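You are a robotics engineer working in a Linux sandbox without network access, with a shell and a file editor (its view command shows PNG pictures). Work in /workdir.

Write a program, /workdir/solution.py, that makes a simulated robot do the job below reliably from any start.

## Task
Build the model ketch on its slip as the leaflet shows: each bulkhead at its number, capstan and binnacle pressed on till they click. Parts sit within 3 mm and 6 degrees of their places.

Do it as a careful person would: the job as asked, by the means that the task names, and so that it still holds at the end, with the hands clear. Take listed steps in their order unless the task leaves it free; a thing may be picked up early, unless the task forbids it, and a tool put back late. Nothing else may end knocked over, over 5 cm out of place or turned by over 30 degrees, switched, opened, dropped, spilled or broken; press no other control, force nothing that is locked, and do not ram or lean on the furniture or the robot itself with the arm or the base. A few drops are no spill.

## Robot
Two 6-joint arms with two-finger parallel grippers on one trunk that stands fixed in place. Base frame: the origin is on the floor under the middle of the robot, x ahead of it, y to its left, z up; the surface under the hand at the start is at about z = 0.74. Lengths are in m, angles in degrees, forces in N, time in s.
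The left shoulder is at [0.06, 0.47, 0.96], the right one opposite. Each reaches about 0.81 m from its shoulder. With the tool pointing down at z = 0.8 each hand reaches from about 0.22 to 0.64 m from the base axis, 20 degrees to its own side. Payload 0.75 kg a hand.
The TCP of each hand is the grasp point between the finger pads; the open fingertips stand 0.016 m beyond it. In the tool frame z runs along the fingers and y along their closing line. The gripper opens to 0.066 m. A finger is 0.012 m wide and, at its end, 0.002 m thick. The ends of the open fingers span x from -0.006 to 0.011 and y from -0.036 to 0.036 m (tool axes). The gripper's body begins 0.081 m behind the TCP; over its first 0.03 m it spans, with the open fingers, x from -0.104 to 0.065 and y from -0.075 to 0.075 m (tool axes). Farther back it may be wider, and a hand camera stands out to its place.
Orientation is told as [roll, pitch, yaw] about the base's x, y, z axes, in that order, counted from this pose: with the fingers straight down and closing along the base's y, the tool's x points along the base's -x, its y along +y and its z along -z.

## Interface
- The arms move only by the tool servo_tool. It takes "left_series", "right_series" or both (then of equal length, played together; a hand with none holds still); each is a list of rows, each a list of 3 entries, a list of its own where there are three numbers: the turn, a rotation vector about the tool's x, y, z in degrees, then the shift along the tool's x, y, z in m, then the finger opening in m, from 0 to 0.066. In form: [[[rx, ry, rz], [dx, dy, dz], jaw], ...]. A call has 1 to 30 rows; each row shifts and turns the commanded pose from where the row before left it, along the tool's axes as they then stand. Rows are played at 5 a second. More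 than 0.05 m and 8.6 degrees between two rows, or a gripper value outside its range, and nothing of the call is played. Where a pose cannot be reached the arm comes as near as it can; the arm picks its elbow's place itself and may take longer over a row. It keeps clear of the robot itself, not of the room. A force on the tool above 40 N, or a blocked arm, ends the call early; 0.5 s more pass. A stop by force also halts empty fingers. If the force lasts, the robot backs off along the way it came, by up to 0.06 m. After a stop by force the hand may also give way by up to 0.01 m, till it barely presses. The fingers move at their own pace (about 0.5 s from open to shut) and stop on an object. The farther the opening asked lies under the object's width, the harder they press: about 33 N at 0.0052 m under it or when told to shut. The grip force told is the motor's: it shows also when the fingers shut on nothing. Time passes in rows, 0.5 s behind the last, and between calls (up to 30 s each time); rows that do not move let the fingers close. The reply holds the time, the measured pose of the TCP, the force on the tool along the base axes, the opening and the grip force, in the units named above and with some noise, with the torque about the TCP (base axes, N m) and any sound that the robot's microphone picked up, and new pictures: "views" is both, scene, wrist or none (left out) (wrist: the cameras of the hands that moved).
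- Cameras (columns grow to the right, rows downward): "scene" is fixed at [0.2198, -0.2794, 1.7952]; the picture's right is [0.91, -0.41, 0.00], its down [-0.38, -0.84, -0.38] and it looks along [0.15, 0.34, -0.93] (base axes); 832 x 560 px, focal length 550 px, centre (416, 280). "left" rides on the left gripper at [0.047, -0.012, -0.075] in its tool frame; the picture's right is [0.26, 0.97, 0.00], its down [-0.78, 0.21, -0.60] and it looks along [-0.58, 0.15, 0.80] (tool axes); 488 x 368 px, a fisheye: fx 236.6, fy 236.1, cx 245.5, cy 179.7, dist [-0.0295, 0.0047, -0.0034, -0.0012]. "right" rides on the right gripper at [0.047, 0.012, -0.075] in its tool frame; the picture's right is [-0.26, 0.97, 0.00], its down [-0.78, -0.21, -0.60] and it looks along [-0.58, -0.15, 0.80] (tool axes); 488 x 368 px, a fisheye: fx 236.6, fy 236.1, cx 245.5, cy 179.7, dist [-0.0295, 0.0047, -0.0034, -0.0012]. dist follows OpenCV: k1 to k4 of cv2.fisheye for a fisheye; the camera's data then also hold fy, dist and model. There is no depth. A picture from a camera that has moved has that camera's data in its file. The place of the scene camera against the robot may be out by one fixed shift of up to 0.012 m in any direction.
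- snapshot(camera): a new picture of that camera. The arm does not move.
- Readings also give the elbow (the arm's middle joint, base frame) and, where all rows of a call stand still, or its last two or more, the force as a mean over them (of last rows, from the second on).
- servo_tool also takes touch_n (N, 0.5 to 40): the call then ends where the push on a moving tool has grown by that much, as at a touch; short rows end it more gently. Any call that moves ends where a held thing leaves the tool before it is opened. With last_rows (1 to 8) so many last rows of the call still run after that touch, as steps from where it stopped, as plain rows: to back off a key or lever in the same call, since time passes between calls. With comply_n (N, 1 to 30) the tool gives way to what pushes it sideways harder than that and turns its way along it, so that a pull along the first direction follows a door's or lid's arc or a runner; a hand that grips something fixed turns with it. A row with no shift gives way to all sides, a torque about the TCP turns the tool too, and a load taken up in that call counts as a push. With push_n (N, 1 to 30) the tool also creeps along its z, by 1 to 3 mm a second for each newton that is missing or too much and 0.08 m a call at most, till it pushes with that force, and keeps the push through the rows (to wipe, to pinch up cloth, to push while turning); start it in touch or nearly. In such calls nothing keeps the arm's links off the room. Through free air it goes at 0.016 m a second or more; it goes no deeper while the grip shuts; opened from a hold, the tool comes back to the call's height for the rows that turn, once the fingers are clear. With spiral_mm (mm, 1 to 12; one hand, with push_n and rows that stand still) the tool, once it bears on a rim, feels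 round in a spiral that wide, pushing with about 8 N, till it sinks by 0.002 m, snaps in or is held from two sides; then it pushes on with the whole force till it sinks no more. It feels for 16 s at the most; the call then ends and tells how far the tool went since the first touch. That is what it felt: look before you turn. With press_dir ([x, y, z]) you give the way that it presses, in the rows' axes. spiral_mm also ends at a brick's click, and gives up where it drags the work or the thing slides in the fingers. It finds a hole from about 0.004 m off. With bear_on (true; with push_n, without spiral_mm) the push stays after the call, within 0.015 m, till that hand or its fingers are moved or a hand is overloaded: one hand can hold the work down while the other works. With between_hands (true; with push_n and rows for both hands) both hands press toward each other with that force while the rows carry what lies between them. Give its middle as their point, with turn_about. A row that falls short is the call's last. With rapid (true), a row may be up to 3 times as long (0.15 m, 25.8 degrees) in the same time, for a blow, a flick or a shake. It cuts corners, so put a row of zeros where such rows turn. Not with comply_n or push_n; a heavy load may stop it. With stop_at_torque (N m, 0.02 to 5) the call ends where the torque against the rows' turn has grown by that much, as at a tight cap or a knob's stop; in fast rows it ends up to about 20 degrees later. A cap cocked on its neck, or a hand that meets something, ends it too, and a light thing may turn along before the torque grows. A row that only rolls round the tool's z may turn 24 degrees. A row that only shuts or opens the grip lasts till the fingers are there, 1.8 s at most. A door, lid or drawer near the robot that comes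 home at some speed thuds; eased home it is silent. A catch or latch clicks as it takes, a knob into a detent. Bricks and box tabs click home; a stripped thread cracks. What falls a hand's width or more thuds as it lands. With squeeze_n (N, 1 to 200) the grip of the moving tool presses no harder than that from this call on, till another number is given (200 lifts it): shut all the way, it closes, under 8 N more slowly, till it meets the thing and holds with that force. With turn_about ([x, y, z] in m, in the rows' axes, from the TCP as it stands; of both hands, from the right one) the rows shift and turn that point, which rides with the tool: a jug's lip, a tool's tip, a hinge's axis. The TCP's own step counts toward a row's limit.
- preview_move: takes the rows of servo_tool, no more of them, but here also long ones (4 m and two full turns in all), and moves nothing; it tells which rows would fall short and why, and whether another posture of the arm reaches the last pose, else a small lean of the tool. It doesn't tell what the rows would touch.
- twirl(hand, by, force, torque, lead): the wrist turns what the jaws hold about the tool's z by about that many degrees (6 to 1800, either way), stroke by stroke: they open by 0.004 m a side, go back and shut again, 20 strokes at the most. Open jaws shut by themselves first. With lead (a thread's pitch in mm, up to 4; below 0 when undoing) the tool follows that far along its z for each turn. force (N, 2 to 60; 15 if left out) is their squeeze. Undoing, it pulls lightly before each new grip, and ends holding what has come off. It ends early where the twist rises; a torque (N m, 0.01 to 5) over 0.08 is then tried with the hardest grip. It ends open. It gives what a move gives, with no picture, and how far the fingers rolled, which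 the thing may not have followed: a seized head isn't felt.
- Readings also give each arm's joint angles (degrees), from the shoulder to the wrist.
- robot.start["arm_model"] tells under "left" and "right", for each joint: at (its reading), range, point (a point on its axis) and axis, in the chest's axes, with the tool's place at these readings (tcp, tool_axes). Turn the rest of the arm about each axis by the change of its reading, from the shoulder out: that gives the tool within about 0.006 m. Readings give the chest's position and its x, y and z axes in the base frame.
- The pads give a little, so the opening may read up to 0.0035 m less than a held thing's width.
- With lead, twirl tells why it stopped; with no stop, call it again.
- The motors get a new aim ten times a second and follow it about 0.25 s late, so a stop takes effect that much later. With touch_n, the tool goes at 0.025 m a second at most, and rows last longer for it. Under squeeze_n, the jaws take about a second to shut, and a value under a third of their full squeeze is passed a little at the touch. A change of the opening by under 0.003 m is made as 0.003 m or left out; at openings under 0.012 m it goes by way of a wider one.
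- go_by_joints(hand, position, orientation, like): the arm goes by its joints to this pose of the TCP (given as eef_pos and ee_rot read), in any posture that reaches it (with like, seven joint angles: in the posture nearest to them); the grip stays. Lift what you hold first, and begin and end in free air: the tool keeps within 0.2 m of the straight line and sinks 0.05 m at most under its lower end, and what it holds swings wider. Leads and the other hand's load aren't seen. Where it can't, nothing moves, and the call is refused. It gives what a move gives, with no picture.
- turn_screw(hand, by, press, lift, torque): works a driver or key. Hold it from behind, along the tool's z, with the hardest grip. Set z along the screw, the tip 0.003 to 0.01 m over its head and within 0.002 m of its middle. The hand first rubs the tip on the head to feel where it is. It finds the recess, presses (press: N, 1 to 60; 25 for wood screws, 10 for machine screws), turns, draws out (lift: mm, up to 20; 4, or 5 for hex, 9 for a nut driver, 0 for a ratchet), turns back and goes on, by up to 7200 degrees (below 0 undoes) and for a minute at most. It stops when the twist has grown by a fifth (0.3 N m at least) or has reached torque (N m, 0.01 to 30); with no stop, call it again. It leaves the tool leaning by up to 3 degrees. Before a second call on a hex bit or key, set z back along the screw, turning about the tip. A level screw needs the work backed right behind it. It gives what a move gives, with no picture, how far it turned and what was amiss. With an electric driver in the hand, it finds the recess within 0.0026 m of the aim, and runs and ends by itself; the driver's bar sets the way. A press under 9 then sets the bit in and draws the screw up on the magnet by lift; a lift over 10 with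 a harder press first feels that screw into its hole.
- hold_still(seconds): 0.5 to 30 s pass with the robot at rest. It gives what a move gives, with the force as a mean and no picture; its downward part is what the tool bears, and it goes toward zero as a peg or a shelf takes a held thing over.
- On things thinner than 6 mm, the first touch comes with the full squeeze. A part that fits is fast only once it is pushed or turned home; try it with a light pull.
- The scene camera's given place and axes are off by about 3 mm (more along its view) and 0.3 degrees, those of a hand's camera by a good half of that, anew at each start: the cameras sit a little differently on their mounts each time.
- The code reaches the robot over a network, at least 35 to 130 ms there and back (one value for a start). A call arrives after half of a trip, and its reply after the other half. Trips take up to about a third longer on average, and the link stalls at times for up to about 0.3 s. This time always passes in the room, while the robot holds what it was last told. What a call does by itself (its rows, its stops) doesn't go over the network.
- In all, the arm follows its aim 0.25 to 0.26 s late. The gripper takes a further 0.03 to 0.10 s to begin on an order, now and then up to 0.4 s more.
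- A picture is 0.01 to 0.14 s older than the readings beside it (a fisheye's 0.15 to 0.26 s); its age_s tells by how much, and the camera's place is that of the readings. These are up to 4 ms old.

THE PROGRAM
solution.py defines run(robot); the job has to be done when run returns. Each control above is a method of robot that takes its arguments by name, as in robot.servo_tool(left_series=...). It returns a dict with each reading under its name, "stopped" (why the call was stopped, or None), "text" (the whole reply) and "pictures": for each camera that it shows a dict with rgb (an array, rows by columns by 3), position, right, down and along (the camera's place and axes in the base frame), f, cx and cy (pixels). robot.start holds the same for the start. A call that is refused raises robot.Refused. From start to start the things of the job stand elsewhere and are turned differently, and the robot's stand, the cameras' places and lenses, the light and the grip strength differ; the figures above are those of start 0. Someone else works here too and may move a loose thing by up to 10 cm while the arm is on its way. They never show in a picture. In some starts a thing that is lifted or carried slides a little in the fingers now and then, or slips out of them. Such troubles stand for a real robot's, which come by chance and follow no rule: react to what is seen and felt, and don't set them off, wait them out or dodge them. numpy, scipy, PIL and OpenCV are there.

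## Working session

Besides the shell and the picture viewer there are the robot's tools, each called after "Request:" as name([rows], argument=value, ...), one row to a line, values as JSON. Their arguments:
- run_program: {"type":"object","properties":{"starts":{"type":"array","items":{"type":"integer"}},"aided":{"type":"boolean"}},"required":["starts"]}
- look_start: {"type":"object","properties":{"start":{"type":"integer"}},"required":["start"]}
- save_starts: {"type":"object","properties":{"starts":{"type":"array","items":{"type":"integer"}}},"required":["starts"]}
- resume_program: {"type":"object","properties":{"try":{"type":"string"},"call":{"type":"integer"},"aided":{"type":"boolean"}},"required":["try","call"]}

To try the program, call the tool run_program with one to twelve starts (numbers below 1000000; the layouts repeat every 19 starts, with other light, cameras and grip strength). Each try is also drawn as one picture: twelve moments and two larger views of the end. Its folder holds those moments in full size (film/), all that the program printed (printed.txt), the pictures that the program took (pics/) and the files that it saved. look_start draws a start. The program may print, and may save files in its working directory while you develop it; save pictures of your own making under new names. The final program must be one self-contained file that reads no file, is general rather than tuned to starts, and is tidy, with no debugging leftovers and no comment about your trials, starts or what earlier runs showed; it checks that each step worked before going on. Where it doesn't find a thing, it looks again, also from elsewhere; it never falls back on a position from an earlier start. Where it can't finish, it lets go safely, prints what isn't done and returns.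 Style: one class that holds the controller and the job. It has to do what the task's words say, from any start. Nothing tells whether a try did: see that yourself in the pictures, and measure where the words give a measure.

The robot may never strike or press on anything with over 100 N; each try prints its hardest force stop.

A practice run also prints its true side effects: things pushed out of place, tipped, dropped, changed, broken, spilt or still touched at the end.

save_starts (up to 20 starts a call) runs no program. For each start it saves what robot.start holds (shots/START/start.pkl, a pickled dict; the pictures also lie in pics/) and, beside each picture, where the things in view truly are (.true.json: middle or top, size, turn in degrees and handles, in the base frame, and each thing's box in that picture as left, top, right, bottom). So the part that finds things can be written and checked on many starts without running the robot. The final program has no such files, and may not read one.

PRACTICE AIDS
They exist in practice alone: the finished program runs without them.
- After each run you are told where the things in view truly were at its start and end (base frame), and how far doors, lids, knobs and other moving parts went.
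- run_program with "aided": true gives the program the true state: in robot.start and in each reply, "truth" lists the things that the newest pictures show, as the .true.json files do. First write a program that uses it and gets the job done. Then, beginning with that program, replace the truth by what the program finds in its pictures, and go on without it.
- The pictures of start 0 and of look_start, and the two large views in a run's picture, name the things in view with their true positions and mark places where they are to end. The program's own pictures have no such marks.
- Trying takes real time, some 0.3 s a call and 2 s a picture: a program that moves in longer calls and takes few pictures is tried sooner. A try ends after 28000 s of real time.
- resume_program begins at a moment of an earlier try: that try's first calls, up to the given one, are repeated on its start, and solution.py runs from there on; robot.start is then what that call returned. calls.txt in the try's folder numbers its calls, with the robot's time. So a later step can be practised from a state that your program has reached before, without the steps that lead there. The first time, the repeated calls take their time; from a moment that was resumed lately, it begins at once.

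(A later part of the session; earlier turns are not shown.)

```bash
cd /workdir && cat src/kit.py src/world.py
```

```text
# ---------------------------------------------------------------- the kit
# Sizes in mm. Each thing's frame has its origin in the middle of its foot, z up and x toward the bow.

TABLE = 0.74
MAT = 8
STATIONS = 116 - 42.0 * np.arange(7)
HALF_BEAMS = (25, 40, 49, 53, 51, 45, 35)
RACK_PLACES = 44.0 * np.arange(-3, 4)
KEEL_TOP, DECK_TOP, HATCH_TOP = 85.7, 4.0, 16.2
BOW_PIN, STERN_PIN = 95.0, -115.0
FORE_STEP, AFT_STEP = 53.0, -73.0
SIDE_VIEW = (X, Z, -Y)


def pin(x, radius, foot, top):
    return lathe([(radius, foot), (radius, top - 2.7), (0.56 * radius, top)], x, 0, 12, True)


def rounded(half_x, half_y, radius):
    angle = np.radians([0, 30, 60, 90])
    corner = np.c_[half_x - radius + radius * np.cos(angle), half_y - radius + radius * np.sin(angle)]
    return np.r_[corner, corner[::-1] * (-1, 1), -corner, corner[::-1] * (1, -1)]


def slip_shape():
    top, low = KEEL_TOP, 59.8
    body = [(-157, low), (-157, 54.5), (-147, 16), (137, 16), (155.5, 50.5), (157.4, low)]
    stem = [(166.2, 101.8), (153.2, 101.8), (149.1, top)]
    slots = [(x + side * half, z) for x in STATIONS
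             for side, half, z in ((1, 4.3, top), (1, 3.07, top - 2.5), (1, 3.07, low),
                                   (-1, 3.07, low), (-1, 3.07, top - 2.5), (-1, 4.3, top))]
    ends = np.r_[152.5, STATIONS, -160.4]
    teeth = [rectangle(a + 3.4, b - 3.4, low, top) for a, b in zip(ends[1:], ends)]
    pieces = [box(-189.6, 189.6, -50.15, 50.15, 0, 16),
              prism(body[1:5] + stem + slots + [(-157, top)], -2.91, 2.91, SIDE_VIEW,
                    [body, stem + [body[-1], (149.1, low)]] + teeth)]
    for side in (-1, 1):
        pieces += [mark(rectangle(x - 12.14, x + 12.14, side * 23.77, side * 48.05), 16) for x in STATIONS]
        pieces += [box(-151, 139.7, side * 2.91, side * 4.0, 16, 29.1), box(-151, 139.7, side * 2.91, side * 18.1, 16, 17.4)]
        pieces += [box(x - 8.86, x + 8.86, side * 2.91, side * 8.8, 52, top) for x in (FORE_STEP, AFT_STEP)]
    return join(*pieces, pin(BOW_PIN, 2.5, top, 101), pin(STERN_PIN, 2.5, top, 101))


def rack_shape():
    ribs = [box(x + side * 3.45, x + side * 9.6, -35.1, 35.1, MAT, 20.4) for x in RACK_PLACES for side in (-1, 1)]
    return join(prism(rounded(159.8, 79.7, 6), 0, MAT), *ribs)


def board_shape():
    return join(prism(rounded(164.8, 109.7, 6), 0, MAT), box(72, 148, -81, -55, MAT, 30))


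def bench_room():
    """The bench's slab, the wall at its left end, and the room that the leaflet, the cloths and the next bench take up."""
    leaflet = prism([(-45, 0), (110, 280), (400, 280), (400, 0)], -240, 220, SIDE_VIEW)
    return join(box(-900, 900, -1200, 700, -50, 0), box(-900, 900, 592, 700, 0, 900), leaflet,
                box(30, 400, -600, 600, 0, 55), box(-150, 400, -1200, -630, 0, 140))


def bulkhead_shape(beam):
    side = [(3.1, 24), (3.1, 0), (0.3 * beam, 0), (0.6 * beam, 11.6), (0.924 * beam, 34.7), (beam, 50)]
    wing = side[1:] + [(3.1, 50)]
    parts = [wing, [(-y, z) for y, z in wing], rectangle(-4, 4, 24, 50)]
    plate = prism(side + [(-y, z) for y, z in side[::-1]], -3.1, 3.1, (Y, Z, X), parts)
    tabs = [mark(rectangle(-12, 12, 27.7, 50), 3.1, (Y, Z, face)) for face in (X, -X)]
    return join(plate, *tabs, mark(rectangle(-3.1, 3.1, -12, 12), 50))


def deck_shape():
    side = [(149.4, 3), (137, 13.3), *zip(STATIONS, HALF_BEAMS), (-155, 29)]
    holes = [mark(circle(x, 0, r), DECK_TOP) for x, r in ((STERN_PIN, 2.8), (BOW_PIN, 3.4), (AFT_STEP, 5.3), (FORE_STEP, 5.3))]
    pins = [pin(x, 2.8, DECK_TOP, 13.2) for x in (-49, -27)] + [pin(x, 2.3, HATCH_TOP, 23.5) for x in (7, 29)]
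    return join(prism(side + [(x, -y) for x, y in side[::-1]], 0, DECK_TOP),
                box(-0.8, 37.2, -15, 15, DECK_TOP, HATCH_TOP), *holes, *pins)


def cabin_shape():
    return join(box(-21, 21, -18.8, 18.8, 0, 23), box(-22.7, 22.7, -20.4, 20.4, 23, 26))


def dinghy_shape():
    angle = np.arange(24) * np.pi / 12
    along, across = np.cos(angle), np.sign(np.sin(angle)) * np.abs(np.sin(angle)) ** 1.3
    rings = [np.c_[a * along, b * across, np.full(24, z)]
             for a, b, z in ((23.8, 12.4, 0), (24, 12.8, 6), (23.1, 9.9, 11), (21.3, 4.7, 14.8))]
    return join(loft(rings, True), box(-21, 21, -0.8, 0.8, 14.8, 15.8))


def capstan_shape():
    return lathe([(11, 0), (11, 1.9), (7.6, 6.4), (6.2, 18), (10.9, 18.5), (10.9, 23.8), (4, 26)])


def binnacle_shape():
    return lathe([(8.8, 0), (8.8, 3.9), (6.55, 6), (6.55, 19.8), (8.9, 20.3), (8.9, 25.9), (6.6, 30), (3, 31.8)])


def mast_shape(height, collar):
    return join(lathe([(5, 0), (5, 60), (4.5, collar), (3.4, height)], count=16),
                lathe([(8.2, collar - 1.4), (8.2, collar + 1.4)], count=16))


def pinches(point, closing, width, tilts, depths, cost=0.0, down=-Z):
    """Grasps that close along a line through a point, with the hand tilted about that line and the fingertips
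    reaching by one of the depths beyond the point."""
    grasps = []
    for tilt in tilts:
        along = turn(closing * tilt * DEG) @ down
        for across in (closing, -closing):
            axes = np.column_stack([np.cross(across, along), across, along])
            grasps += [Record(pose=pose((point + along * (depth - 17)) * MM, axes), point=np.array(point) * MM,
                              width=width * MM, cost=cost + 0.6 * (tilt / 60) ** 2 + 0.06 * (depths[0] - depth))
                       for depth in depths]
    return grasps


def bulkhead_grasps(beam):
    return [grasp for y in (18, 25) if y < beam - 6
            for grasp in pinches((0, y, 41), X, 6, (10, 0, -15, -25, -35, -45), (8, 5), 0.02 * (y - 18))]


def make_kit():
    """The bases and the parts, the parts in the leaflet's order."""
    tilts, steep = (0, 12, 25, 35, 45), (0, 15, 28, 40, 52, 65, 78, 90)
    both = tilts + tuple(-tilt for tilt in tilts[1:])

    def kind(shape, grasps=(), turns=1, host=None, x=0, z=0, entry=0):
        """A thing looks the same in so many turns about its z; a part goes down by entry into its seat on the host."""
        return dict(shape=shape, solid=solid(shape.blocks), grasps=grasps, host=host, seat=pose((x * MM, 0, z * MM)),
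                    entry=entry * MM, turns=np.array([flat_pose(0, 0, 0, 2 * np.pi * k / turns) for k in range(turns)]))

    def mast(height, collar, x):
        grasps = pinches((0, 0, collar + 15), Y, 8.4, steep, (12,)) + pinches((0, 0, collar - 24), Y, 9.4, steep[3:], (12,), -0.3)
        return kind(mast_shape(height, collar), grasps, 16, 'deck', x, 56 - KEEL_TOP, 34)

    handles = ((11, 6), (-31, 6), (FORE_STEP, 17.7), (AFT_STEP, 17.7))
    kit = {'bench': dict(kind(bench_room()), shape=mark(rectangle(-395.8, 395.8, -596.6, 596.6), 0)),
           'slip': kind(slip_shape(), [g for x, w in handles for g in pinches((x, 0, 78), Y, w, both, (12, 7), abs(x) / 60)]),
           'rack': kind(rack_shape(), [g for x in RACK_PLACES for g in pinches((x, 0, 17), X, 19, both, (7, 4), abs(x) / 100)]),
           'board': kind(board_shape())}
    for k, (x, beam) in enumerate(zip(STATIONS, HALF_BEAMS)):
        kit[f'bulkhead {k + 1}'] = kind(bulkhead_shape(beam), bulkhead_grasps(beam), 2, 'slip', x, KEEL_TOP - 50, 50)
    hatch = pinches((18, 0, 12), Y, 30, both, (6, 3)) + pinches((18, 0, 12), X, 38, both, (6, 3))
    roof = pinches((0, 0, 24), Y, 40.8, tilts, (12, 7)) + pinches((0, 0, 24), X, 45.4, tilts, (12, 7))
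    planks = KEEL_TOP + DECK_TOP
    kit['deck'] = kind(deck_shape(), hatch, 1, 'slip', 0, KEEL_TOP, 16)
    kit['capstan'] = kind(capstan_shape(), pinches((0, 0, 20), Y, 22, steep, (11, 8, 5)), 16, 'slip', BOW_PIN, planks, 12)
    kit['binnacle'] = kind(binnacle_shape(), pinches((0, 0, 23), Y, 18, steep, (11, 7, 4)), 16, 'slip', STERN_PIN, planks, 12)
    kit['cabin'] = kind(cabin_shape(), roof, 2, 'deck', -38, DECK_TOP, 10)
    kit['dinghy'] = kind(dinghy_shape(), pinches((0, 0, 6), Y, 25.5, tilts, (4, 2, 0)), 2, 'deck', 18, HATCH_TOP, 8)
    kit['short mast'] = mast(136, 106.2, AFT_STEP)
    kit['tall mast'] = mast(186, 142.9, FORE_STEP)
    return kit


class Trouble(Exception):
    """A step did not work as planned; thing is what has to be looked for again, if anything."""

    def __init__(self, text, thing=None):
        super().__init__(text)
        self.thing = thing


class KetchBuilder:
    """Builds the ketch: keeps an estimate of the arms, cameras and things, plans the moves and does the job."""

    def __init__(self, robot):
        self.robot = robot
        self.cov = np.zeros((0, 0))
        self.nodes = []
        self.arms = {name: self.add_arm(name) for name in ('left', 'right')}
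        self.read(robot.start)
        self.scene = self.add_node(name='scene', arm=None)
        self.put(self.scene, None, make_view(robot.start['pictures']['scene']).told, 8 * MM, 0.3 * DEG)
        self.things = {name: self.add_node(name=name, known=False, **kind) for name, kind in make_kit().items()}
        self.bench, self.slip, self.rack, self.board, *self.parts = self.things.values()

    # ------------------------------------------------------------ the estimate
    # Cameras and things hang on an arm, on one another or on the room. One Kalman filter holds the errors of them all
    # and of the arms' joint readings, so every picture of a known thing also calibrates the arm that took it.

    def add_node(self, size=6, **fields):
        slots = np.arange(size) + len(self.cov)
        self.cov = np.pad(self.cov, (0, size))
        self.nodes.append(Record(slots=slots, parent=None, local=np.eye(4), **fields))
        return self.nodes[-1]

    def add_arm(self, name):
        start = self.robot.start
        model, chest = start['arm_model'][name], np.array(start['chest position'])
        arm = self.add_node(12, name=name, shoulder=chest + model['point'][1], errors=np.zeros((2, 6)), q=None,
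                            aim=None, synced=False, jaw=WIDEST, held=None)
        self.cov[arm.slots, arm.slots] = np.r_[JOINT_OFFSETS, JOINT_WOBBLE] ** 2
        arm.mount = inverse(pose(chest + model['tcp'], model['tool_axes'])) @ make_view(start['pictures'][name]).told
        arm.camera = self.add_node(name=name, arm=arm, lens=make_view(start['pictures'][name]))
        self.put(arm.camera, arm, arm.mount, 1.5 * MM, 0.2 * DEG)
        return arm

    def read(self, reply):
        """Take in the readings of a reply."""
        for name, arm in self.arms.items():
            self.set_joints(arm, read_pose(reply[name + '_eef_pos'], reply[name + '_ee_rot']))
            arm.width = reply[name + '_width']
        self.reply = reply

    def set_joints(self, arm, tool):
        """The part of a joint's error that depends on the posture is forgotten as the arm moves."""
        q = solve_joints(arm.shoulder, tool)
        kept = 1.0 if arm.q is None else np.exp(-np.linalg.norm(q - arm.q) / (60 * DEG))
        slots = arm.slots[6:]
        self.cov[slots] *= kept
        self.cov[:, slots] *= kept
        self.cov[slots, slots] += (1 - kept ** 2) * JOINT_WOBBLE ** 2
        arm.errors[1] *= kept
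        arm.q = q

    @staticmethod
    def joints(arm):
        """The true joint angles."""
        return arm.q + arm.errors.sum(0)

    def place(self, node):
        if node is None:
            return np.eye(4)
        if hasattr(node, 'shoulder'):
            return arm_frames(node.shoulder, self.joints(node)).tool
        return self.place(node.parent) @ node.local

    def put(self, node, parent, local, shift, angle):
        """Start a node's estimate afresh; shift and angle are its standard deviations in the parent's axes."""
        node.parent, node.local, node.known = parent, local, True
        self.cov[node.slots] = self.cov[:, node.slots] = 0
        self.cov[node.slots, node.slots] = np.r_[np.broadcast_to(shift, 3), np.broadcast_to(angle, 3)] ** 2

    def hang(self, node, parent, shift, angle):
        """Hang a node on another parent, where it is."""
        self.put(node, parent, inverse(self.place(parent)) @ self.place(node), shift, angle)

    def loosen(self, node, shift, angle):
        self.cov[node.slots, node.slots] += np.r_[np.broadcast_to(shift, 3), np.broadcast_to(angle, 3)] ** 2

    def motions(self, node, point):
        """How each of the filter's errors shifts and turns a point that rides on the node."""
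        out = np.zeros((6, len(self.cov)))
        while node is not None:
            if hasattr(node, 'shoulder'):
                frames = arm_frames(node.shoulder, self.joints(node))
                out[:, node.slots] = np.tile(np.c_[np.cross(frames.axes, point - frames.points), frames.axes].T, 2)
            else:
                axes = self.place(node.parent)[:3, :3]
                out[:3, node.slots[:3]] = out[3:, node.slots[3:]] = axes
                out[:3, node.slots[3:]] = np.cross(axes.T, point - self.place(node)[:3, 3]).T
            node = node.parent
        return out

    def relative(self, node, base):
        """The node's pose in the frame of the base, and its derivative by the filter's errors."""
        here, there = self.place(node), self.place(base)
        motions = self.motions(node, here[:3, 3]) - self.motions(base, here[:3, 3])
        return inverse(there) @ here, np.kron(np.eye(2), there[:3, :3].T) @ motions

    def correct(self, errors):
        for node in self.nodes:
            if hasattr(node, 'shoulder'):
                node.errors += errors[node.slots].reshape(2, 6)
            else:
                node.local = nudged(node.local, errors[node.slots])

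    # ------------------------------------------------------------ looking

    def known(self, *but):
        return [thing for thing in self.things.values() if thing.known and not any(thing is other for other in but)]

    def take_view(self, camera, picture):
        view = make_view(picture)
        view.camera = camera
        if camera.arm:
            self.set_joints(camera.arm, view.told @ inverse(camera.arm.mount))
        return view

    def set_screens(self, view):
        """Bring the view's pose up to date and note what the hands hide in it."""
        view.pose = self.place(view.camera)
        view.screens = [(hand_screen(arm.width, arm is view.camera.arm), inverse(view.pose) @ self.place(arm))
                        for arm in self.arms.values()]

    def measure(self, view, thing, least=0.5):
        """Fit a thing to a picture and, if it fits, let the filter learn from it."""
        for final in (False, True):
            self.set_screens(view)
            prior, motions = self.relative(thing, view.camera)
            cov = motions @ self.cov @ motions.T + np.diag(MODEL_ERROR ** 2)
            others = [(other.shape, inverse(view.pose) @ self.place(other)) for other in self.known(thing)]
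            fit = match_shape(view, thing.shape, prior, np.linalg.cholesky(cov), others)
            fit.good = fit.count >= 15 and fit.share >= least
            if not fit.good:
                return fit
            gain, step = self.cov @ motions.T @ np.linalg.inv(cov), difference(fit.pose, prior)
            self.correct(gain @ step)
            if final or np.linalg.norm(step[3:]) < 1.5 * DEG:
                self.cov -= gain @ (cov - fit.cov) @ gain.T
                self.cov = (self.cov + self.cov.T) / 2
                return fit

    def snap(self, camera):
        return self.take_view(camera, self.robot.snapshot(camera=camera.name)['pictures'][camera.name])

    def observe(self, camera, things):
        """Measure things in a new picture; tells for each whether it was seen (None where it is out of sight)."""
        view = self.snap(camera)
        seen = {}
        for thing in things:
            fit = self.measure(view, thing)
            seen[thing.name] = True if fit.good else False if fit.count >= 30 else None
        return seen
```

```bash
cd /workdir && cat src/move.py src/job.py
```

```text
    # ------------------------------------------------------------ moving
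    # The joints have friction, so each trails the motors' aim by a lead that depends on the way it last moved.

    def other(self, arm):
        return self.arms['left' if arm.name == 'right' else 'right']

    def play(self, arm, aims, rest=1, stride=0.045, **options):
        """Lead the motors' aim through these poses, then let the arm come to rest."""
        rows, jaw = [], float(np.clip(arm.jaw, 0, WIDEST))
        for aim in aims:
            step = difference(aim, arm.aim)
            count = int(max(np.linalg.norm(step[:3]) / stride, np.linalg.norm(step[3:]) / (8 * DEG))) + 1
            for _ in range(count):
                shift, angle = (step / count).reshape(2, 3) @ arm.aim[:3, :3]
                rows.append([(angle / DEG).tolist(), shift.tolist(), jaw])
                arm.aim = nudged(arm.aim, step / count)
        rows += [[[0, 0, 0], [0, 0, 0], jaw]] * rest
        for first in range(0, len(rows), 30):
            self.read(self.robot.servo_tool(**{arm.name + '_series': rows[first:first + 30]}, **options))
            if self.reply['stopped'] or 'out of reach' in self.reply['text']:
                arm.aim, arm.synced = arm_frames(arm.shoulder, arm.q).tool, False
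                raise Trouble(f"the {arm.name} arm stopped short: {self.reply['stopped'] or 'out of reach'}")

    def sync(self, arm):
        """Rows are steps from the motors' aim, which a move by joints makes known."""
        if not arm.synced:
            arm.aim, arm.synced = arm_frames(arm.shoulder, arm.q + joint_leads(arm.q)[0] / 2).tool, True
            angles = Rotation.from_matrix(arm.aim[:3, :3] @ FINGERS_DOWN).as_euler('xyz', degrees=True)
            self.read(self.robot.go_by_joints(hand=arm.name, position=arm.aim[:3, 3].tolist(), orientation=angles.tolist(),
                                              like=list(self.reply[arm.name + '_joint angles'])))

    def follow(self, arm, path, **options):
        """Move through true joint angles, with the leads that the joints need."""
        here, lead, aims = self.joints(arm), solve_joints(arm.shoulder, arm.aim) - arm.q, []
        for q in path:
            lead, here = np.clip(lead + 8 * (q - here), *joint_leads(q)), q
            aims.append(arm_frames(arm.shoulder, q - arm.errors.sum(0) + lead).tool)
        self.play(arm, aims, **options)

    def glide(self, arm, *goals, pace=0.012, **options):
        """Move the tool along straight lines, by pace in each row."""
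        here, path = self.place(arm), []
        for goal in goals:
            step = difference(goal, here)
            count = int((np.linalg.norm(step[:3]) + 0.15 * np.linalg.norm(step[3:])) / pace) + 1
            path += [nudged(here, step * k / count) for k in range(1, count + 1)] + [goal]
            here = goal
        self.follow(arm, solve_joints(arm.shoulder, np.array(path)), **options)

    def set_jaw(self, arm, opening, **options):
        if opening != arm.jaw:
            arm.jaw = opening
            self.play(arm, [], rest=2, **options)

    def bodies(self, arm, q=None, opening=None):
        """The hand, the forearm and what the hand holds, as (solid, pose)."""
        frames = arm_frames(arm.shoulder, self.joints(arm) if q is None else q)
        held = [(arm.held.solid, frames.tool @ arm.held.local)] if arm.held else []
        return hand_bodies(frames.tool, arm.width if opening is None else opening) + [(HAND[3], frames.forearm)] + held

    def obstacles(self, *but):
        """The room and the things that no hand holds."""
        held = [arm.held for arm in self.arms.values()]
        return [(thing.solid, self.place(thing)) for thing in self.known(*but, *held)] + [(STAND, np.eye(4))]

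    def raised(self, arm, q, shift):
        """The posture with the tool shifted, and drawn in as far as it takes to stay within reach."""
        tool = shifted(arm_frames(arm.shoulder, q).tool, shift)
        inward = -np.array([np.cos(q[0]), np.sin(q[0]), 0])
        postures = solve_joints(arm.shoulder, np.array([shifted(tool, inward * k * 0.02) for k in range(8)]))
        return np.clip(postures[np.argmax(joint_room(postures) > 0)], JOINT_LOW, JOINT_HIGH)

    def find_route(self, arm, end, obstacles, margin=0.022):
        """Postures to pass on the way to the end, with straight moves of the joints between them."""
        start = self.joints(arm)
        tight = [(q, clearance(self.bodies(arm, q), obstacles, margin)) for q in (start, end)]
        tight = [(q, gap) for q, gap in tight if gap < margin]

        def free(q):
            need = min([margin] + [gap - 2 * MM + 0.2 * sweep(arm.shoulder, q, near) for near, gap in tight])
            return clearance(self.bodies(arm, q), obstacles, margin, need) >= need

        def ways_out(q):
            back = -arm_frames(arm.shoulder, q).tool[:3, 2]
            shifts = [Z * 0.04, Z * 0.09, Z * 0.16, Z * 0.24, back * 0.07, back * 0.14, back * 0.1 + Z * 0.1]
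            return [self.raised(arm, q, shift) for shift in shifts]

        @lru_cache(maxsize=None)
        def length(a, b):
            return sweep(arm.shoulder, stops[a], stops[b])

        @lru_cache(maxsize=None)
        def passable(a, b):
            shares = np.linspace(1, 0, int(length(a, b) / 0.02) + 2, endpoint=False)
            return all(free(stops[a] + share * (stops[b] - stops[a])) for k in (0, 2, 1, 3) for share in shares[k::4])

        folded = [np.r_[q[0], REST[1:5], q[5]] for q in (start, end)]
        stops = [start, *ways_out(start), folded[0], folded[1], *ways_out(end), end]
        last, half = len(stops) - 1, len(stops) // 2
        routes = [sorted({0, a, b, last}) for a in range(half) for b in range(half, last + 1)]
        for route in sorted(routes, key=lambda route: sum(map(length, route, route[1:])) + 0.03 * len(route)):
            if all(map(passable, route, route[1:])):
                return [stops[k] for k in route[1:]]
        return None

    def travel(self, arm, goal):
        """Bring the arm to a posture, or its tool to a pose, keeping clear of everything."""
        self.sync(arm)
        end, other = goal if goal.ndim == 1 else solve_joints(arm.shoulder, goal), self.other(arm)
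        route = None
        if clearance(self.bodies(arm, end), self.bodies(other), 0.03) >= 0.03:
            route = self.find_route(arm, end, self.obstacles() + self.bodies(other))
        if route is None and not self.resting(other) and goal is not REST:
            self.rest(other)
            route = self.find_route(arm, end, self.obstacles() + self.bodies(other))
        if route is None:
            raise Trouble(f'no free way for the {arm.name} arm')
        here, path = self.joints(arm), []
        for q in route:
            count = int(max(sweep(arm.shoulder, here, q) / 0.045, np.linalg.norm(q - here) / (7 * DEG))) + 2
            path += list(np.linspace(here, q, count + 1)[1:]) + [q]
            here = q
        self.follow(arm, path)

    def resting(self, arm):
        return np.abs(self.joints(arm) - REST).max() < 8 * DEG

    def rest(self, arm):
        if not self.resting(arm):
            self.travel(arm, REST)

    # ------------------------------------------------------------ fine moves
    # They come in from above and from one side, so that no joint has to turn back through its friction.

    def tool_for(self, arm, node, goal):
        """The pose of the tool that brings the node, which is the arm or rides on it, to the goal."""
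        return goal if node is arm else goal @ inverse(node.local)

    def close_in(self, arm, node, goal, height, angle=0.6 * DEG):
        """Bring the node to the given height over the goal."""
        tool = self.tool_for(arm, node, goal)
        q, lower = solve_joints(arm.shoulder, np.array([shifted(tool, Z * (height + 0.01)), shifted(tool, Z * height)]))
        outward = np.array([np.cos(q[0]), np.sin(q[0]), 0])
        side = outward * np.sign(lower[2] - q[2]) - np.cross(Z, outward)
        self.glide(arm, shifted(tool, Z * (height + 0.032) + side * 6 * MM), shifted(tool, Z * (height + 0.018) + side * 5 * MM))
        for _ in range(3):
            error = difference(tool, self.place(arm))[3:]
            if np.linalg.norm(error) < angle:
                break
            self.play(arm, [nudged(arm.aim, np.r_[0, 0, 0, error])])
        while self.height(node, goal) > height + 0.4 * MM:
            left = self.height(node, goal) - height
            step = min(left, 3.5 * MM if left > 7 * MM else 2.5 * MM)
            if self.step_down(arm, node, shifted(goal, side * max(0.3 * (left - step - 7 * MM), 0)), step) > 6 * MM:
                raise Trouble(f'the {arm.name} hand met something on its way down')

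    def height(self, node, goal):
        return self.place(node)[2, 3] - goal[2, 3]

    def step_down(self, arm, node, goal, step, gain=0.8):
        """One step down that also steers the node over the goal; tells how far the arm is held back."""
        miss = (goal[:3, 3] - self.place(node)[:3, 3]) * (1, 1, 0)
        self.play(arm, [shifted(arm.aim, gain * miss - Z * step)], rest=0)
        free = arm_frames(arm.shoulder, arm.q + np.r_[0, joint_leads(arm.q)[1][1], -0.4 * DEG, 0, 0, 0]).tool
        return free[2, 3] - arm.aim[2, 3]

    def lower(self, arm, node, goal, push, beyond=1.5 * MM, step=3 * MM, gain=0.6):
        """Go down onto the goal until the arm is held back by push; tells how high the node then is."""
        while self.height(node, goal) > -beyond:
            if self.step_down(arm, node, goal, min(step, self.height(node, goal) + beyond + 0.5 * MM), gain) > push:
                break
        return self.height(node, goal)

    # ------------------------------------------------------------ choosing where to look from

    def viewpoint(self, arm, point, things, sights=(), ranges=(0.13, 0.18, 0.25), avoid=()):
        """A posture from which the arm's camera sees much of the things at the point, and not along the given sights."""
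        lens, mount, other = arm.camera.lens, arm.camera.local, self.other(arm)
        azimuth, rise, reach = (v.ravel() for v in np.meshgrid(np.arange(0, 360, 20) * DEG, np.radians([18, 33, 50, 70]), ranges))
        sight = -np.c_[np.cos(azimuth) * np.cos(rise), np.sin(azimuth) * np.cos(rise), np.sin(rise)]
        ahead = unit(Z * 0.17 - mount[:3, 3])
        own = np.array([unit(np.cross(Y, ahead)), np.cross(ahead, unit(np.cross(Y, ahead))), ahead])
        level = unit(np.cross(Z, sight))
        roll = np.arange(8)[:, None, None] * np.pi / 4
        first = np.cos(roll) * level + np.sin(roll) * np.cross(sight, level)
        tools = np.tile(np.eye(4), (8, len(sight), 1, 1))
        tools[..., :3, :3] = np.stack([first, np.cross(sight, first), np.broadcast_to(sight, first.shape)], -1) @ own
        tools[..., :3, 3] = point - sight * reach[:, None] - tools[..., :3, :3] @ mount[:3, 3]
        q = solve_joints(arm.shoulder, tools)
        cost = 0.15 * np.linalg.norm(q - self.joints(arm), axis=-1) + sum(2.5 * (sight @ s) ** 2 for s in sights)
        cost = np.where(joint_room(q - arm.errors.sum(0)) > 4 * DEG, cost, np.inf)
        obstacles = self.obstacles() + self.bodies(other) + list(avoid)
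        shapes = [(thing, thing.shape, self.place(thing)) for thing in self.known()]
        shapes.append((None, hand_screen(other.width, False), self.place(other)))
        options = []
        for k in np.argsort(cost.min(0) + np.log(reach)):
            rolls = (r for r in np.argsort(cost[:, k]) if np.isfinite(cost[r, k]))
            r = next((r for r in rolls if clearance(self.bodies(arm, q[r, k]), obstacles, 0.03, 0.03) >= 0.03), None)
            if r is not None:
                eye = inverse(tools[r, k] @ mount)
                lens.screens = [(hand_screen(arm.width, True), inverse(mount))]
                worth = 0.0 if things else -np.log(reach[k])
                for thing in things:
                    place = self.place(thing)
                    edges = edge_points(lens, thing.shape, eye @ place, [(s, eye @ T) for t, s, T in shapes if t is not thing], 6)
                    near = np.exp(-(np.linalg.norm(apply(place, edges.points) - point, axis=1) / 0.08) ** 2)
                    worth += np.log(near.sum() + 1)
                options.append((cost[r, k] - worth, r, k))
                if len(options) == 20:
                    break
        return q[min(options)[1:]] if options else None

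    def sight(self, camera, point):
        return unit(point - self.place(camera)[:3, 3])

    def middle(self, thing):
        return apply(self.place(thing), thing.solid.centre)

    # ------------------------------------------------------------ choosing grasps

    def reach_costs(self, arm, tools, lift):
        """How awkward poses of the tool are for the arm, there and lifted."""
        lifted = tools.copy()
        lifted[..., 2, 3] += lift
        room = joint_room(solve_joints(arm.shoulder, np.array([tools, lifted])) - arm.errors.sum(0)).min(0)
        return np.where(room > 0, 2.5 * np.exp(-np.abs(room) / (10 * DEG)), np.inf)

    @staticmethod
    def gap_cost(tool, width, lift, obstacles):
        """How tight it is for the open hand to come down to a pose."""
        gap, least = 7 * MM, 1.2 * MM
        for height in np.linspace(0, lift, 4):
            gap = clearance(hand_bodies(shifted(tool, Z * height), min(width + 0.013, WIDEST)), obstacles, gap, least)
            if gap < least:
                return np.inf
        return 1.2 * np.exp(-(gap - least) / (1.5 * MM))

    def grasp_costs(self, arms, thing, at, obstacles, lift):
        """The cost for each arm, each turn of the thing and each of its grasps, with the thing at a pose."""
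        tools = at @ thing.turns[:, None] @ np.array([grasp.pose for grasp in thing.grasps])
        costs = np.array([self.reach_costs(arm, tools, lift) for arm in arms])
        for turned, k in zip(*np.nonzero(np.isfinite(costs).any(0))):
            costs[:, turned, k] += self.gap_cost(tools[turned, k], thing.grasps[k].width, 0.045, obstacles)
        return costs

    def seat(self, part):
        return self.place(self.things[part.host]) @ part.seat

    # ------------------------------------------------------------ taking and releasing

    def take(self, arm, thing, grasp):
        """Grip a thing that stands still."""
        self.set_jaw(arm, WIDEST)
        self.travel(arm, shifted(self.place(thing) @ grasp.pose, Z * 0.05))
        self.check(arm.camera, thing)
        goal = self.place(thing) @ grasp.pose
        self.set_jaw(arm, min(grasp.width + 0.014, WIDEST))
        self.close_in(arm, arm, goal, 0.014)
        if self.lower(arm, arm, goal, 5 * MM, 0) > 3 * MM:
            raise Trouble(f'the fingers landed on something by the {thing.name}', thing)
        self.set_jaw(arm, 0.0)
        if abs(arm.width + 1.5 * MM - grasp.width) > 4 * MM:
            raise Trouble(f'the fingers missed the {thing.name}', thing)

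    def check(self, camera, *things):
        chain = []
        for thing in things:
            while thing is not None and not hasattr(thing, 'shoulder'):
                if not any(thing is t for t in chain):
                    chain.insert(0, thing)
                thing = thing.parent
        return self.observe(camera, chain)

    def lift(self, arm, part):
        self.hang(part, arm, 1.5 * MM, 2 * DEG)
        arm.held = part
        here = self.place(arm)
        self.glide(arm, shifted(here, Z * 0.025), pace=0.004)
        self.glide(arm, shifted(here, Z * 0.07))

    def let_go(self, arm, parent):
        part, arm.held = arm.held, None
        self.hang(part, parent, 1.0 * MM, 1.5 * DEG)
        self.set_jaw(arm, min(arm.width + 0.014, WIDEST))
        self.withdraw(arm)

    def withdraw(self, arm):
        here, obstacles = self.place(arm), self.obstacles()
        ways = [unit(Z * share - here[:3, 2] * (1 - share)) for share in (0.5, 0, 1)]
        way = max(ways, key=lambda way: sum(clearance(hand_bodies(shifted(here, way * s), arm.width), obstacles, 0.012)
                                            for s in (0.008, 0.016, 0.03, 0.055)))
        self.glide(arm, shifted(here, way * 0.025), pace=0.005)
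        self.glide(arm, shifted(here, way * 0.055))

    # ------------------------------------------------------------ fitting a part

    def fit(self, arm, part):
        host, helper = self.things[part.host], self.other(arm)
        tools = self.seat(part) @ part.turns @ inverse(part.local)
        obstacles = self.obstacles()
        costs = self.reach_costs(arm, tools, part.entry + 0.04) + [self.gap_cost(tool, arm.width, 0.045, obstacles) for tool in tools]
        if not np.isfinite(costs.min()):
            raise Trouble(f'the {part.name} cannot be fitted as it is held')
        turned = part.turns[np.argmin(costs)]
        self.travel(arm, shifted(tools[np.argmin(costs)], Z * (part.entry + 0.036)))
        point = self.seat(part)[:3, 3] + Z * (part.entry + 0.01)
        avoid = hand_bodies(shifted(tools[np.argmin(costs)], Z * part.entry / 2), WIDEST)
        posture = self.viewpoint(helper, point, [host, part], [self.sight(arm.camera, point)], avoid=avoid)
        self.travel(helper, posture)
        self.loosen(part, 1.5 * MM, 2 * DEG)
        self.loosen(self.slip, (MM, MM, 0), (0, 0, 0.5 * DEG))
        for camera in (helper.camera, arm.camera):
            self.check(camera, part, host)
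        for attempt in range(4):
            self.close_in(arm, part, self.seat(part) @ turned, part.entry + 4 * MM)
            for camera in (helper.camera, arm.camera):
                self.check(camera, part, host)
            error = difference(self.seat(part) @ turned, self.place(part))
            self.note('over seat', error[:3] / MM, error[3:] / DEG)
            if np.linalg.norm(error[:2]) < 0.8 * MM and np.linalg.norm(error[3:]) < 1.2 * DEG:
                break
        height = self.lower(arm, part, self.seat(part) @ turned, 6 * MM)
        self.note('lowered to', height / MM)
        self.check(helper.camera, part, host)
        self.let_go(arm, host)
        self.loosen(self.slip, (MM, MM, 0), (0, 0, 0.5 * DEG))
        for camera in (helper.camera, arm.camera):
            self.check(camera, part, host)
        error = difference(part.seat @ turned, part.local)
        self.note('seated', error[:3] / MM, error[3:] / DEG)

    def mount(self, part):
        arms = list(self.arms.values())
        seat = self.seat(part)
        there = self.grasp_costs(arms, part, seat, self.obstacles(part) + [(part.solid, seat)], part.entry + 0.04)
        here = self.grasp_costs(arms, part, self.place(part), self.obstacles(), 0.07)
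        costs = here + there.min(1, keepdims=True) + [grasp.cost for grasp in part.grasps]
        if not np.isfinite(costs.min()):
            raise Trouble(f'no grasp for the {part.name}')
        a, turned, k = np.unravel_index(np.argmin(costs), costs.shape)
        self.note('grasp', part.name, a, turned, k, costs.min(), here[a, turned, k])
        self.take(arms[a], part, Record(pose=part.turns[turned] @ part.grasps[k].pose, width=part.grasps[k].width))
        self.lift(arms[a], part)
        self.fit(arms[a], part)

    def drag(self, base, goal):
        arms = list(self.arms.values())
        start = self.place(base)
        costs = self.grasp_costs(arms, base, start, self.obstacles(), 0.05) + [grasp.cost for grasp in base.grasps]
        costs += [self.reach_costs(arm, goal @ np.array([[grasp.pose for grasp in base.grasps]]), 0.05) for arm in arms]
        a, _, k = np.unravel_index(np.argmin(costs), costs.shape)
        self.note('drag', a, k, costs.min())
        arm = arms[a]
        self.take(arm, base, base.grasps[k])
        grip = inverse(self.place(base)) @ self.place(arm)
        self.glide(arm, goal @ grip, pace=0.006)
        moved = self.place(arm) @ inverse(grip)
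        self.put(base, None, flat_pose(*moved[:2, 3], TABLE, yaw_of(moved)), (6 * MM, 6 * MM, 0.5 * MM), (0.1 * DEG, 0.1 * DEG, 4 * DEG))
        self.set_jaw(arm, min(arm.width + 0.02, WIDEST))
        self.withdraw(arm)
        self.set_jaw(arm, WIDEST)
        self.check(arm.camera, base)
        self.note('dragged', difference(self.place(base), goal))
```

```bash
cd /workdir && cat dev/harness.py dev/m1.py dev/mk.sh dev/use.sh dev/truth.py; cat dev/tools.py; tail -60 runs/014_start7/log.txt
```

```text
import pickle, time, traceback
np.set_printoptions(precision=2, suppress=True, linewidth=200)
WID={50:1,80:2,98:3,106:4,102:5,90:6,70:7}
def tkey(t):
    n=t['name']
    if n=='bulkhead': return 'bulkhead %d'%WID[round(t['size'][1]*1000)]
    return {'keel building slip':'slip','ship deck':'deck','ship cabin':'cabin','bulkhead board':'rack','ship fittings board':'board','ketch leaflet':'leaflet'}.get(n,n)
class Spy:
    def __init__(s,robot): s.r=robot; s.start=robot.start; s.Refused=robot.Refused; s.n=0; s.T={}; s.eat(robot.start); s.dev=None
    def eat(s,rep):
        for t in rep.get('truth',None) or []: s.T[tkey(t)]=t
    def __getattr__(s,name):
        f=getattr(s.r,name)
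        def call(**kw):
            rep=f(**kw); s.n+=1; s.eat(rep)
            extra=[l for l in rep['text'].split('\n') if l and not l.startswith(('left_','right_','chest','time_s')) and 'joints allow' not in l] if name!='snapshot' else []
            if extra or rep.get('stopped'): s.dev.note('REPLY',name,rep.get('stopped'),extra)
            return rep
        return call
class Dev(KetchBuilder):
    def __init__(s,robot):
        s.f=open('log.txt','w'); s.g=open('steps.txt','w'); s.shots=[]; s.t0=time.time(); spy=Spy(robot); spy.dev=s; super().__init__(spy)
    def note(s,*a,file=None):
        print('[%d]'%s.robot.n,*['%.2f'%x if isinstance(x,float) else x for x in a],file=file or s.f,flush=True)
        if not file: s.note(*a,file=s.g)
    def snap(s,camera):
        v=super().snap(camera); v.n=s.robot.n; v.fits={}
        s.shots.append(dict(n=v.n,cam=camera.name,view=v)); return v
    def measure(s,view,thing,*a,**k):
        before=s.relative(thing,view.camera)[0]
        fit=super().measure(view,thing,*a,**k); d=difference(fit.pose,before)
        s.note('   see',view.camera.name,thing.name,'%.2f/%d'%(fit.share,fit.count),'ok' if fit.good else 'BAD','%.1fmm %.1fdeg'%(np.linalg.norm(d[:3])/MM,np.linalg.norm(d[3:])/DEG),file=s.g)
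        if hasattr(view,'fits'):
            view.fits[thing.name]=(fit.pose,fit.share,fit.count); view.poses={t.name:inverse(s.place(view.camera))@s.place(t) for t in s.known()}
            view.hands={n:(a.width,inverse(s.place(view.camera))@s.place(a),a.held and a.held.name) for n,a in s.arms.items()}; view.pose=s.place(view.camera)
        return fit
    def step_down(s,arm,node,goal,step,*a,**k):
        lag=super().step_down(arm,node,goal,step,*a,**k); d=difference(s.place(node),goal)
        s.note('      step',d[:3]/MM,d[3:]/DEG,'lag %.1f'%(lag/MM),'F',s.reply[arm.name+'_wrist_force'],'w %.1f'%(arm.width/MM),file=s.g); return lag
    def save(s):
        out=[]
        for x in s.shots:
            v=x['view']; out.append({k:getattr(v,k) for k in vars(v) if k not in('smooth','screens','camera','colours')}|dict(cam=x['cam']))
        pickle.dump(out,open('shots.pkl','wb')); s.note('calls',s.robot.n,'pictures',len(out),'sim %.0f'%s.reply['time_s'],'real %.0f'%(time.time()-s.t0),'cpu %.0f'%time.process_time())
    def from_truth(s):
        for a in s.arms.values(): s.rest(a)
        v=s.snap(s.scene); T=s.robot.T
        flat=((2*MM,2*MM,.3*MM),(.1*DEG,.1*DEG,1*DEG))
        fp=lambda t,z,dy=0: flat_pose(*t['centre'][:2],z,(t['yaw']+dy)*DEG)
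        s.put(s.slip,None,fp(T['slip'],TABLE),*flat); s.put(s.rack,None,fp(T['bulkhead 5'],TABLE),*flat)
        s.put(s.board,None,fp(T['deck'],TABLE)@pose((.002,-.048,0)),*flat)
        for k,n in enumerate([3,6,1,5,7,2,4]): s.put(s.things['bulkhead %d'%n],s.rack,pose((RACK_PLACES[k]*MM,0,MAT*MM)),(.3*MM,1*MM,.2*MM),(.3*DEG,.5*DEG,.3*DEG))
        s.put(s.things['deck'],None,fp(T['deck'],.748)@pose((.003,0,0)),*flat)
        for n in('short mast','tall mast','cabin','dinghy','capstan','binnacle'):
            t=T[n]; P=fp(t,t['foot_top_z'][0])
            if n=='binnacle' and t['tilt']>60: P=pose(t['centre'],turn(X*90*DEG))@pose((0,0,-.016))
            s.put(s.things[n],None,P,(1.5*MM,1.5*MM,.5*MM),(.5*DEG,.5*DEG,2*DEG))
        s.put(s.bench,None,flat_pose(*(s.place(s.board)[:2,3]+(.187,.333)),TABLE,0),(.02,.02,.3*MM),(.05*DEG,.05*DEG,1*DEG))
        for b in(s.slip,s.rack,s.board,s.bench): s.measure(v,b,.3)
def run(robot):
    d=Dev(robot)
    try: main(d)
    except Exception: d.note(traceback.format_exc())
    d.save(); print('\n'*3000)
def main(d):
    d.from_truth(); L=d.arms['left']; R=d.arms['right']
    for arm,things in((R,[d.slip]),(L,[d.slip]),(L,[d.rack])):
        sights=[]
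        for k in range(2):
            p=d.middle(things[0]); d.travel(arm,d.viewpoint(arm,p,things,sights,ranges=(.18,.25))); sights.append(d.sight(arm.camera,p)); d.observe(arm.camera,things)
        d.note(arm.name,arm.errors[0]/DEG)
        if arm is R: d.rest(R)
    d.drag(d.slip,flat_pose(.35,.10,TABLE,-95*DEG))
    for p in d.parts[:3]: d.mount(p)
cd /workdir; cat src/geo.py src/fit.py src/arm.py src/kit.py src/world.py $( [ -f src/move.py ] && echo src/move.py ) $( [ -f src/find.py ] && echo src/find.py ) $( [ -f src/job.py ] && echo src/job.py ) > dev/lib.py
cd /workdir; sh dev/mk.sh; cat dev/lib.py dev/harness.py dev/$1.py > solution.py; python3 -m pyflakes solution.py 2>/dev/null | head; python3 -c "import ast;ast.parse(open('solution.py').read())"
import json,glob
W={50:1,80:2,98:3,106:4,102:5,90:6,70:7}
def key(t):
    n=t['name']
    if n=='bulkhead': return 'bulkhead %d'%W[round(t['size'][1]*1000)]
    return {'keel building slip':'slip','ship deck':'deck','ship cabin':'cabin','bulkhead board':'rack','ship fittings board':'board','ketch leaflet':'leaflet'}.get(n,n)
def truth(n):
    T={}
    for m in [k for k in (n,n%19,n%19+19,n%19+38,n%19+57)][::-1]:
        for f in glob.glob(f'/workdir/shots/{m}/pics/*.true.json'):
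            d=json.load(open(f)); d=d if isinstance(d,list) else d.get('things',d)
            for t in d: T[key(t)]=t
    return T
import sys,pickle,json,time
sys.path[:0]=['/workdir/src','/workdir/dev']
from lib import *
from mont import mont
from lg import shots
np.set_printoptions(precision=3,suppress=True,linewidth=170)
def rectify(view,T,u,v,level,axes=(X,Y,Z),res=5,grid=10):
    """T: object pose in camera frame; u,v ranges in mm; v runs upward"""
    uu,vv=np.meshgrid(np.arange(u[0],u[1],1/res),np.arange(v[1],v[0],-1/res))
    P=(uu[...,None]*axes[0]+vv[...,None]*axes[1]+level*axes[2])*MM
    px=project(view,apply(T,P)).astype(np.float32)
    im=cv2.remap(view.rgb[:,:,::-1],px,None,cv2.INTER_CUBIC)
    return im
def gridify(im,u,v,res,grid=10):
    im=np.ascontiguousarray(im.astype(np.uint8));o=im.copy()
    for a in range(int(np.ceil(u[0]/grid))*grid,int(u[1]),grid):
        x=int(round((a-u[0])*res));cv2.line(o,(x,0),(x,im.shape[0]),(255,255,0),1)
    for a in range(int(np.ceil(v[0]/grid))*grid,int(v[1]),grid):
        y=int(round((v[1]-a)*res));cv2.line(o,(0,y),(im.shape[1],y),(255,255,0),1)
    im=cv2.addWeighted(im,.7,o,.3,0)
    for a in range(int(np.ceil(u[0]/grid))*grid,int(u[1]),grid):
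        cv2.putText(im,str(a),(int((a-u[0])*res)+1,12),0,.38,(255,0,255),1,cv2.LINE_AA)
    for a in range(int(np.ceil(v[0]/grid))*grid,int(v[1]),grid):
        cv2.putText(im,str(a),(1,int((v[1]-a)*res)-1),0,.38,(255,0,255),1,cv2.LINE_AA)
    return im
def overlay(view,items,scale=2,crop=None,spacing=3.0):
    im=cv2.resize(view.rgb[:,:,::-1],None,fx=scale,fy=scale,interpolation=cv2.INTER_CUBIC)
    for k,(sh,T) in enumerate(items):
        e=edge_points(view,sh,T,[o for j,o in enumerate(items) if j!=k],spacing=spacing,apart=0)
        for p in e.pixels:
            cv2.circle(im,tuple(((p+.5)*scale*16-8).astype(int)),16,[(0,255,0),(255,0,255),(255,255,0),(0,0,255)][k%4],-1,cv2.LINE_AA,4)
    if crop is not None:
        x0,y0,x1,y1=[int(c*scale) for c in crop]; im=im[max(y0,0):y1,max(x0,0):x1]
    return im
def bundle(make,par,obs,free,iters=4,reach=2,verbose=True,spacing=3.0,fixpose=False):
    """obs: list of Record(view,pose[,others]); make(par)->shape; per-view free pose; shared shape parameters"""
    for it in range(iters):
        sh=make(par);alt=[make({**par,k:par[k]+0.02}) for k in free]
        H=np.eye(len(free))/3.0**2;g=np.zeros(len(free));back=[];res=[]
        for o in obs:
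            v=o.view;T=o.pose
            e=edge_points(v,sh,T,getattr(o,'others',()),spacing,apart=min(3.0,1.1*spacing))
            if len(e.points)<8: back.append(None);continue
            off,w=find_edges(v,e.pixels,e.normal,reach);w=w/(1+(off/(0.25*reach))**2)**2
            seen=apply(T,e.points);G=edge_gradients(v,seen,e.normal)
            Jp=np.c_[G,np.cross(seen-T[:3,3],G)]
            pt=lambda s:s.a[e.edge]+e.share[:,None]*(s.b-s.a)[e.edge]
            Js=np.stack([np.sum(((pt(a)-e.points)@T[:3,:3].T)*G,1)/0.02 for a in alt],1) if free else np.zeros((len(w),0))
            A=Jp.T@(Jp*w[:,None])+np.diag([1e4]*3+[1e2]*3)*(1e9 if fixpose else 1);B=Jp.T@(Js*w[:,None]);b=Jp.T@(w*off)
            if hasattr(o,'prior'): W=np.diag(.5**2/o.sigma**2);A=A+W;b=b+W@difference(o.prior,T)
            Ai=np.linalg.inv(A);H+=Js.T@(Js*w[:,None])-B.T@Ai@B;g+=Js.T@(w*off)-B.T@Ai@b;back.append((Ai,B,b));res.append(off[w>0.1])
        d=np.linalg.solve(H,g)
        for k,x in zip(free,d): par[k]+=x
        for o,bk in zip(obs,back):
            if bk: o.pose=nudged(o.pose,bk[0]@(bk[2]-bk[1]@d))
    res=np.concatenate(res)
    if verbose: print('rms %.3f n %d'%(res.std(),len(res)),' '.join('%s=%.2f(%.2f)'%(k,par[k],s*.3) for k,s in zip(free,np.sqrt(np.diag(np.linalg.inv(H))))))
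    return par
# finger mask from the per-pixel maximum over many pictures
def still_mask(S):
    m=np.percentile(np.array([s['pic']['rgb'].max(2) for s in S]),85,axis=0)<105
    return m
from kin import rpy,fk,ik,qread
def finger_screen(w):
    ps=[]
    for s in(-1,1):
        for pts in ([(x,y,h) for h,xs,ys in((-21,(-4,8),(-1,3)),(0,(-12,11),(0,11)),(30,(-26,17),(2,27)),(48,(-31,19),(3,31))) for x in xs for y in ys],
                    [(x,y,h) for h,xs in((29,(10,18)),(38,(10,28)),(50,(10,28)),(58,(10,23))) for x in xs for y in(3,31)],
                    [(x,y,h) for x in(-28,23) for y in(4,32) for h in(46,80)]):
            ps.append(screen([(x,s*(y+w/2/MM),-h) for x,y,h in pts]))
    ps.append(screen([(x,y,-h) for x in(-38,25) for y in(-76,76) for h in(69,100)]))
    return join(*ps)
def hand_view(s):
    v=make_view(s['pic']);h=s['cam'];r=s['rep']
    v.tool=inverse(v.pose)@pose(r[h+'_eef_pos'],rpy(*r[h+'_ee_rot']));v.w=r[h+'_width']
    v.screens=[(finger_screen(v.w),v.tool)]
    return v
def show_mask(v):
    px=np.stack(np.meshgrid(np.arange(488),np.arange(368)),-1).reshape(-1,2)
    sh,T=v.screens[0];B=inverse(T)
    m=hidden(sh,B[:3,3],apply(B,pixel_rays(v,px)*.5)).reshape(368,488)
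    im=v.rgb[:,:,::-1].copy();im[m&(cv2.erode(m.astype(np.uint8),np.ones((3,3)))==0)]=(0,255,0);return im
CAL={('005_start7','left'):([1.94,-0.824,0.262,-4.808,0.376,2.711],[0.92,0.256,1.525,0.176,0.021,0.124])}
def calibrated(run,s):
    v=hand_view(s);h=s['cam'];d=pickle.load(open(f'/workdir/runs/{run}/log.pkl','rb'))[0][1];am=d['arm_model'][h]
    M=inverse(pose(np.array(am['tcp'])+[0,0,.96],np.array(am['tool_axes'])))@make_view(d['pictures'][h]).told
    t=v.told@inverse(M);v.q=ik(h,t[:3,3],t[:3,:3]);v.M=M
    if (run,h) in CAL:
        o,m=map(np.array,CAL[run,h]);v.pose=pose(*fk(h,v.q+o*DEG))@nudged(M,np.r_[m[:3]*MM,m[3:]*DEG])
    return v
class Replay:
    def __init__(s,run): s.start=pickle.load(open(f'/workdir/runs/{run}/log.pkl','rb'))[0][1]
def replay_view(K,s):
    K.read(s['rep']);cam=K.scene if s['cam']=='scene' else K.arms[s['cam']].camera
    v=K.take_view(cam,s['pic']);K.set_screens(v);return v
[10] right [ 0.72  0.24  0.17 -2.54 -0.83 -1.74]
[15] left [ 1.8  -0.48  0.23 -4.53  0.28  3.09]
[19] left [ 1.75 -0.49  0.39 -4.6   0.16  2.98]
[19] drag 0 20 0.48
[44] dragged [ 0.    0.   -0.    0.   -0.    0.02]
[44] grasp bulkhead 1 0 1 10 0.52 0.21
[76] over seat [  2.21   0.03 -52.45] [ 0.08 -1.03 -0.49]
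[85] over seat [  1.65  -0.14 -53.17] [ 0.02 -1.24 -0.49]
[94] over seat [  2.58  -0.69 -53.68] [-0.03 -0.96 -0.69]
[105] over seat [  2.31  -0.75 -53.64] [ 0.07 -0.95 -0.55]
[123] lowered to 4.87
[129] seated [-0.54 -0.44 -0.55] [-0.43  0.28  0.12]
[129] grasp bulkhead 2 0 0 32 0.44 0.11
[161] over seat [ -0.83  -0.81 -54.85] [0.51 1.3  0.01]
[171] over seat [  0.13  -1.07 -53.12] [-1.08  0.87 -0.44]
[180] over seat [ -1.36  -0.2  -54.62] [ 0.19  1.14 -0.43]
[190] over seat [ -1.17  -1.17 -53.53] [ 0.09  1.25 -0.7 ]
[204] lowered to 14.82
[210] seated [ -0.82  -0.32 -14.33] [-0.92 -1.23  0.97]
[210] grasp bulkhead 3 0 1 36 1.06 0.65
[243] over seat [ -1.34   0.16 -54.77] [ 0.22  1.17 -0.62]
[253] over seat [ -0.45  -0.11 -54.04] [ 0.44  1.25 -0.5 ]
[257] Traceback (most recent call last):
  File "solution.py", line 1285, in run
    try: main(d)
         ~~~~^^^
  File "solution.py", line 1297, in main
    for p in d.parts[:3]: d.mount(p)
                          ~~~~~~~^^^
  File "solution.py", line 1202, in mount
    self.fit(arms[a], part)
    ~~~~~~~~^^^^^^^^^^^^^^^
  File "solution.py", line 1173, in fit
    self.close_in(arm, part, self.seat(part) @ turned, part.entry + 4 * MM)
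    ~~~~~~~~~~~~~^^^^^^^^^^^^^^^^^^^^^^^^^^^^^^^^^^^^^^^^^^^^^^^^^^^^^^^^^^
  File "solution.py", line 1013, in close_in
    raise Trouble(f'the {arm.name} hand met something on its way down')
<run_path>.Trouble: the left hand met something on its way down

[257] calls 257 pictures 44 sim 326 real 379 cpu 26
```

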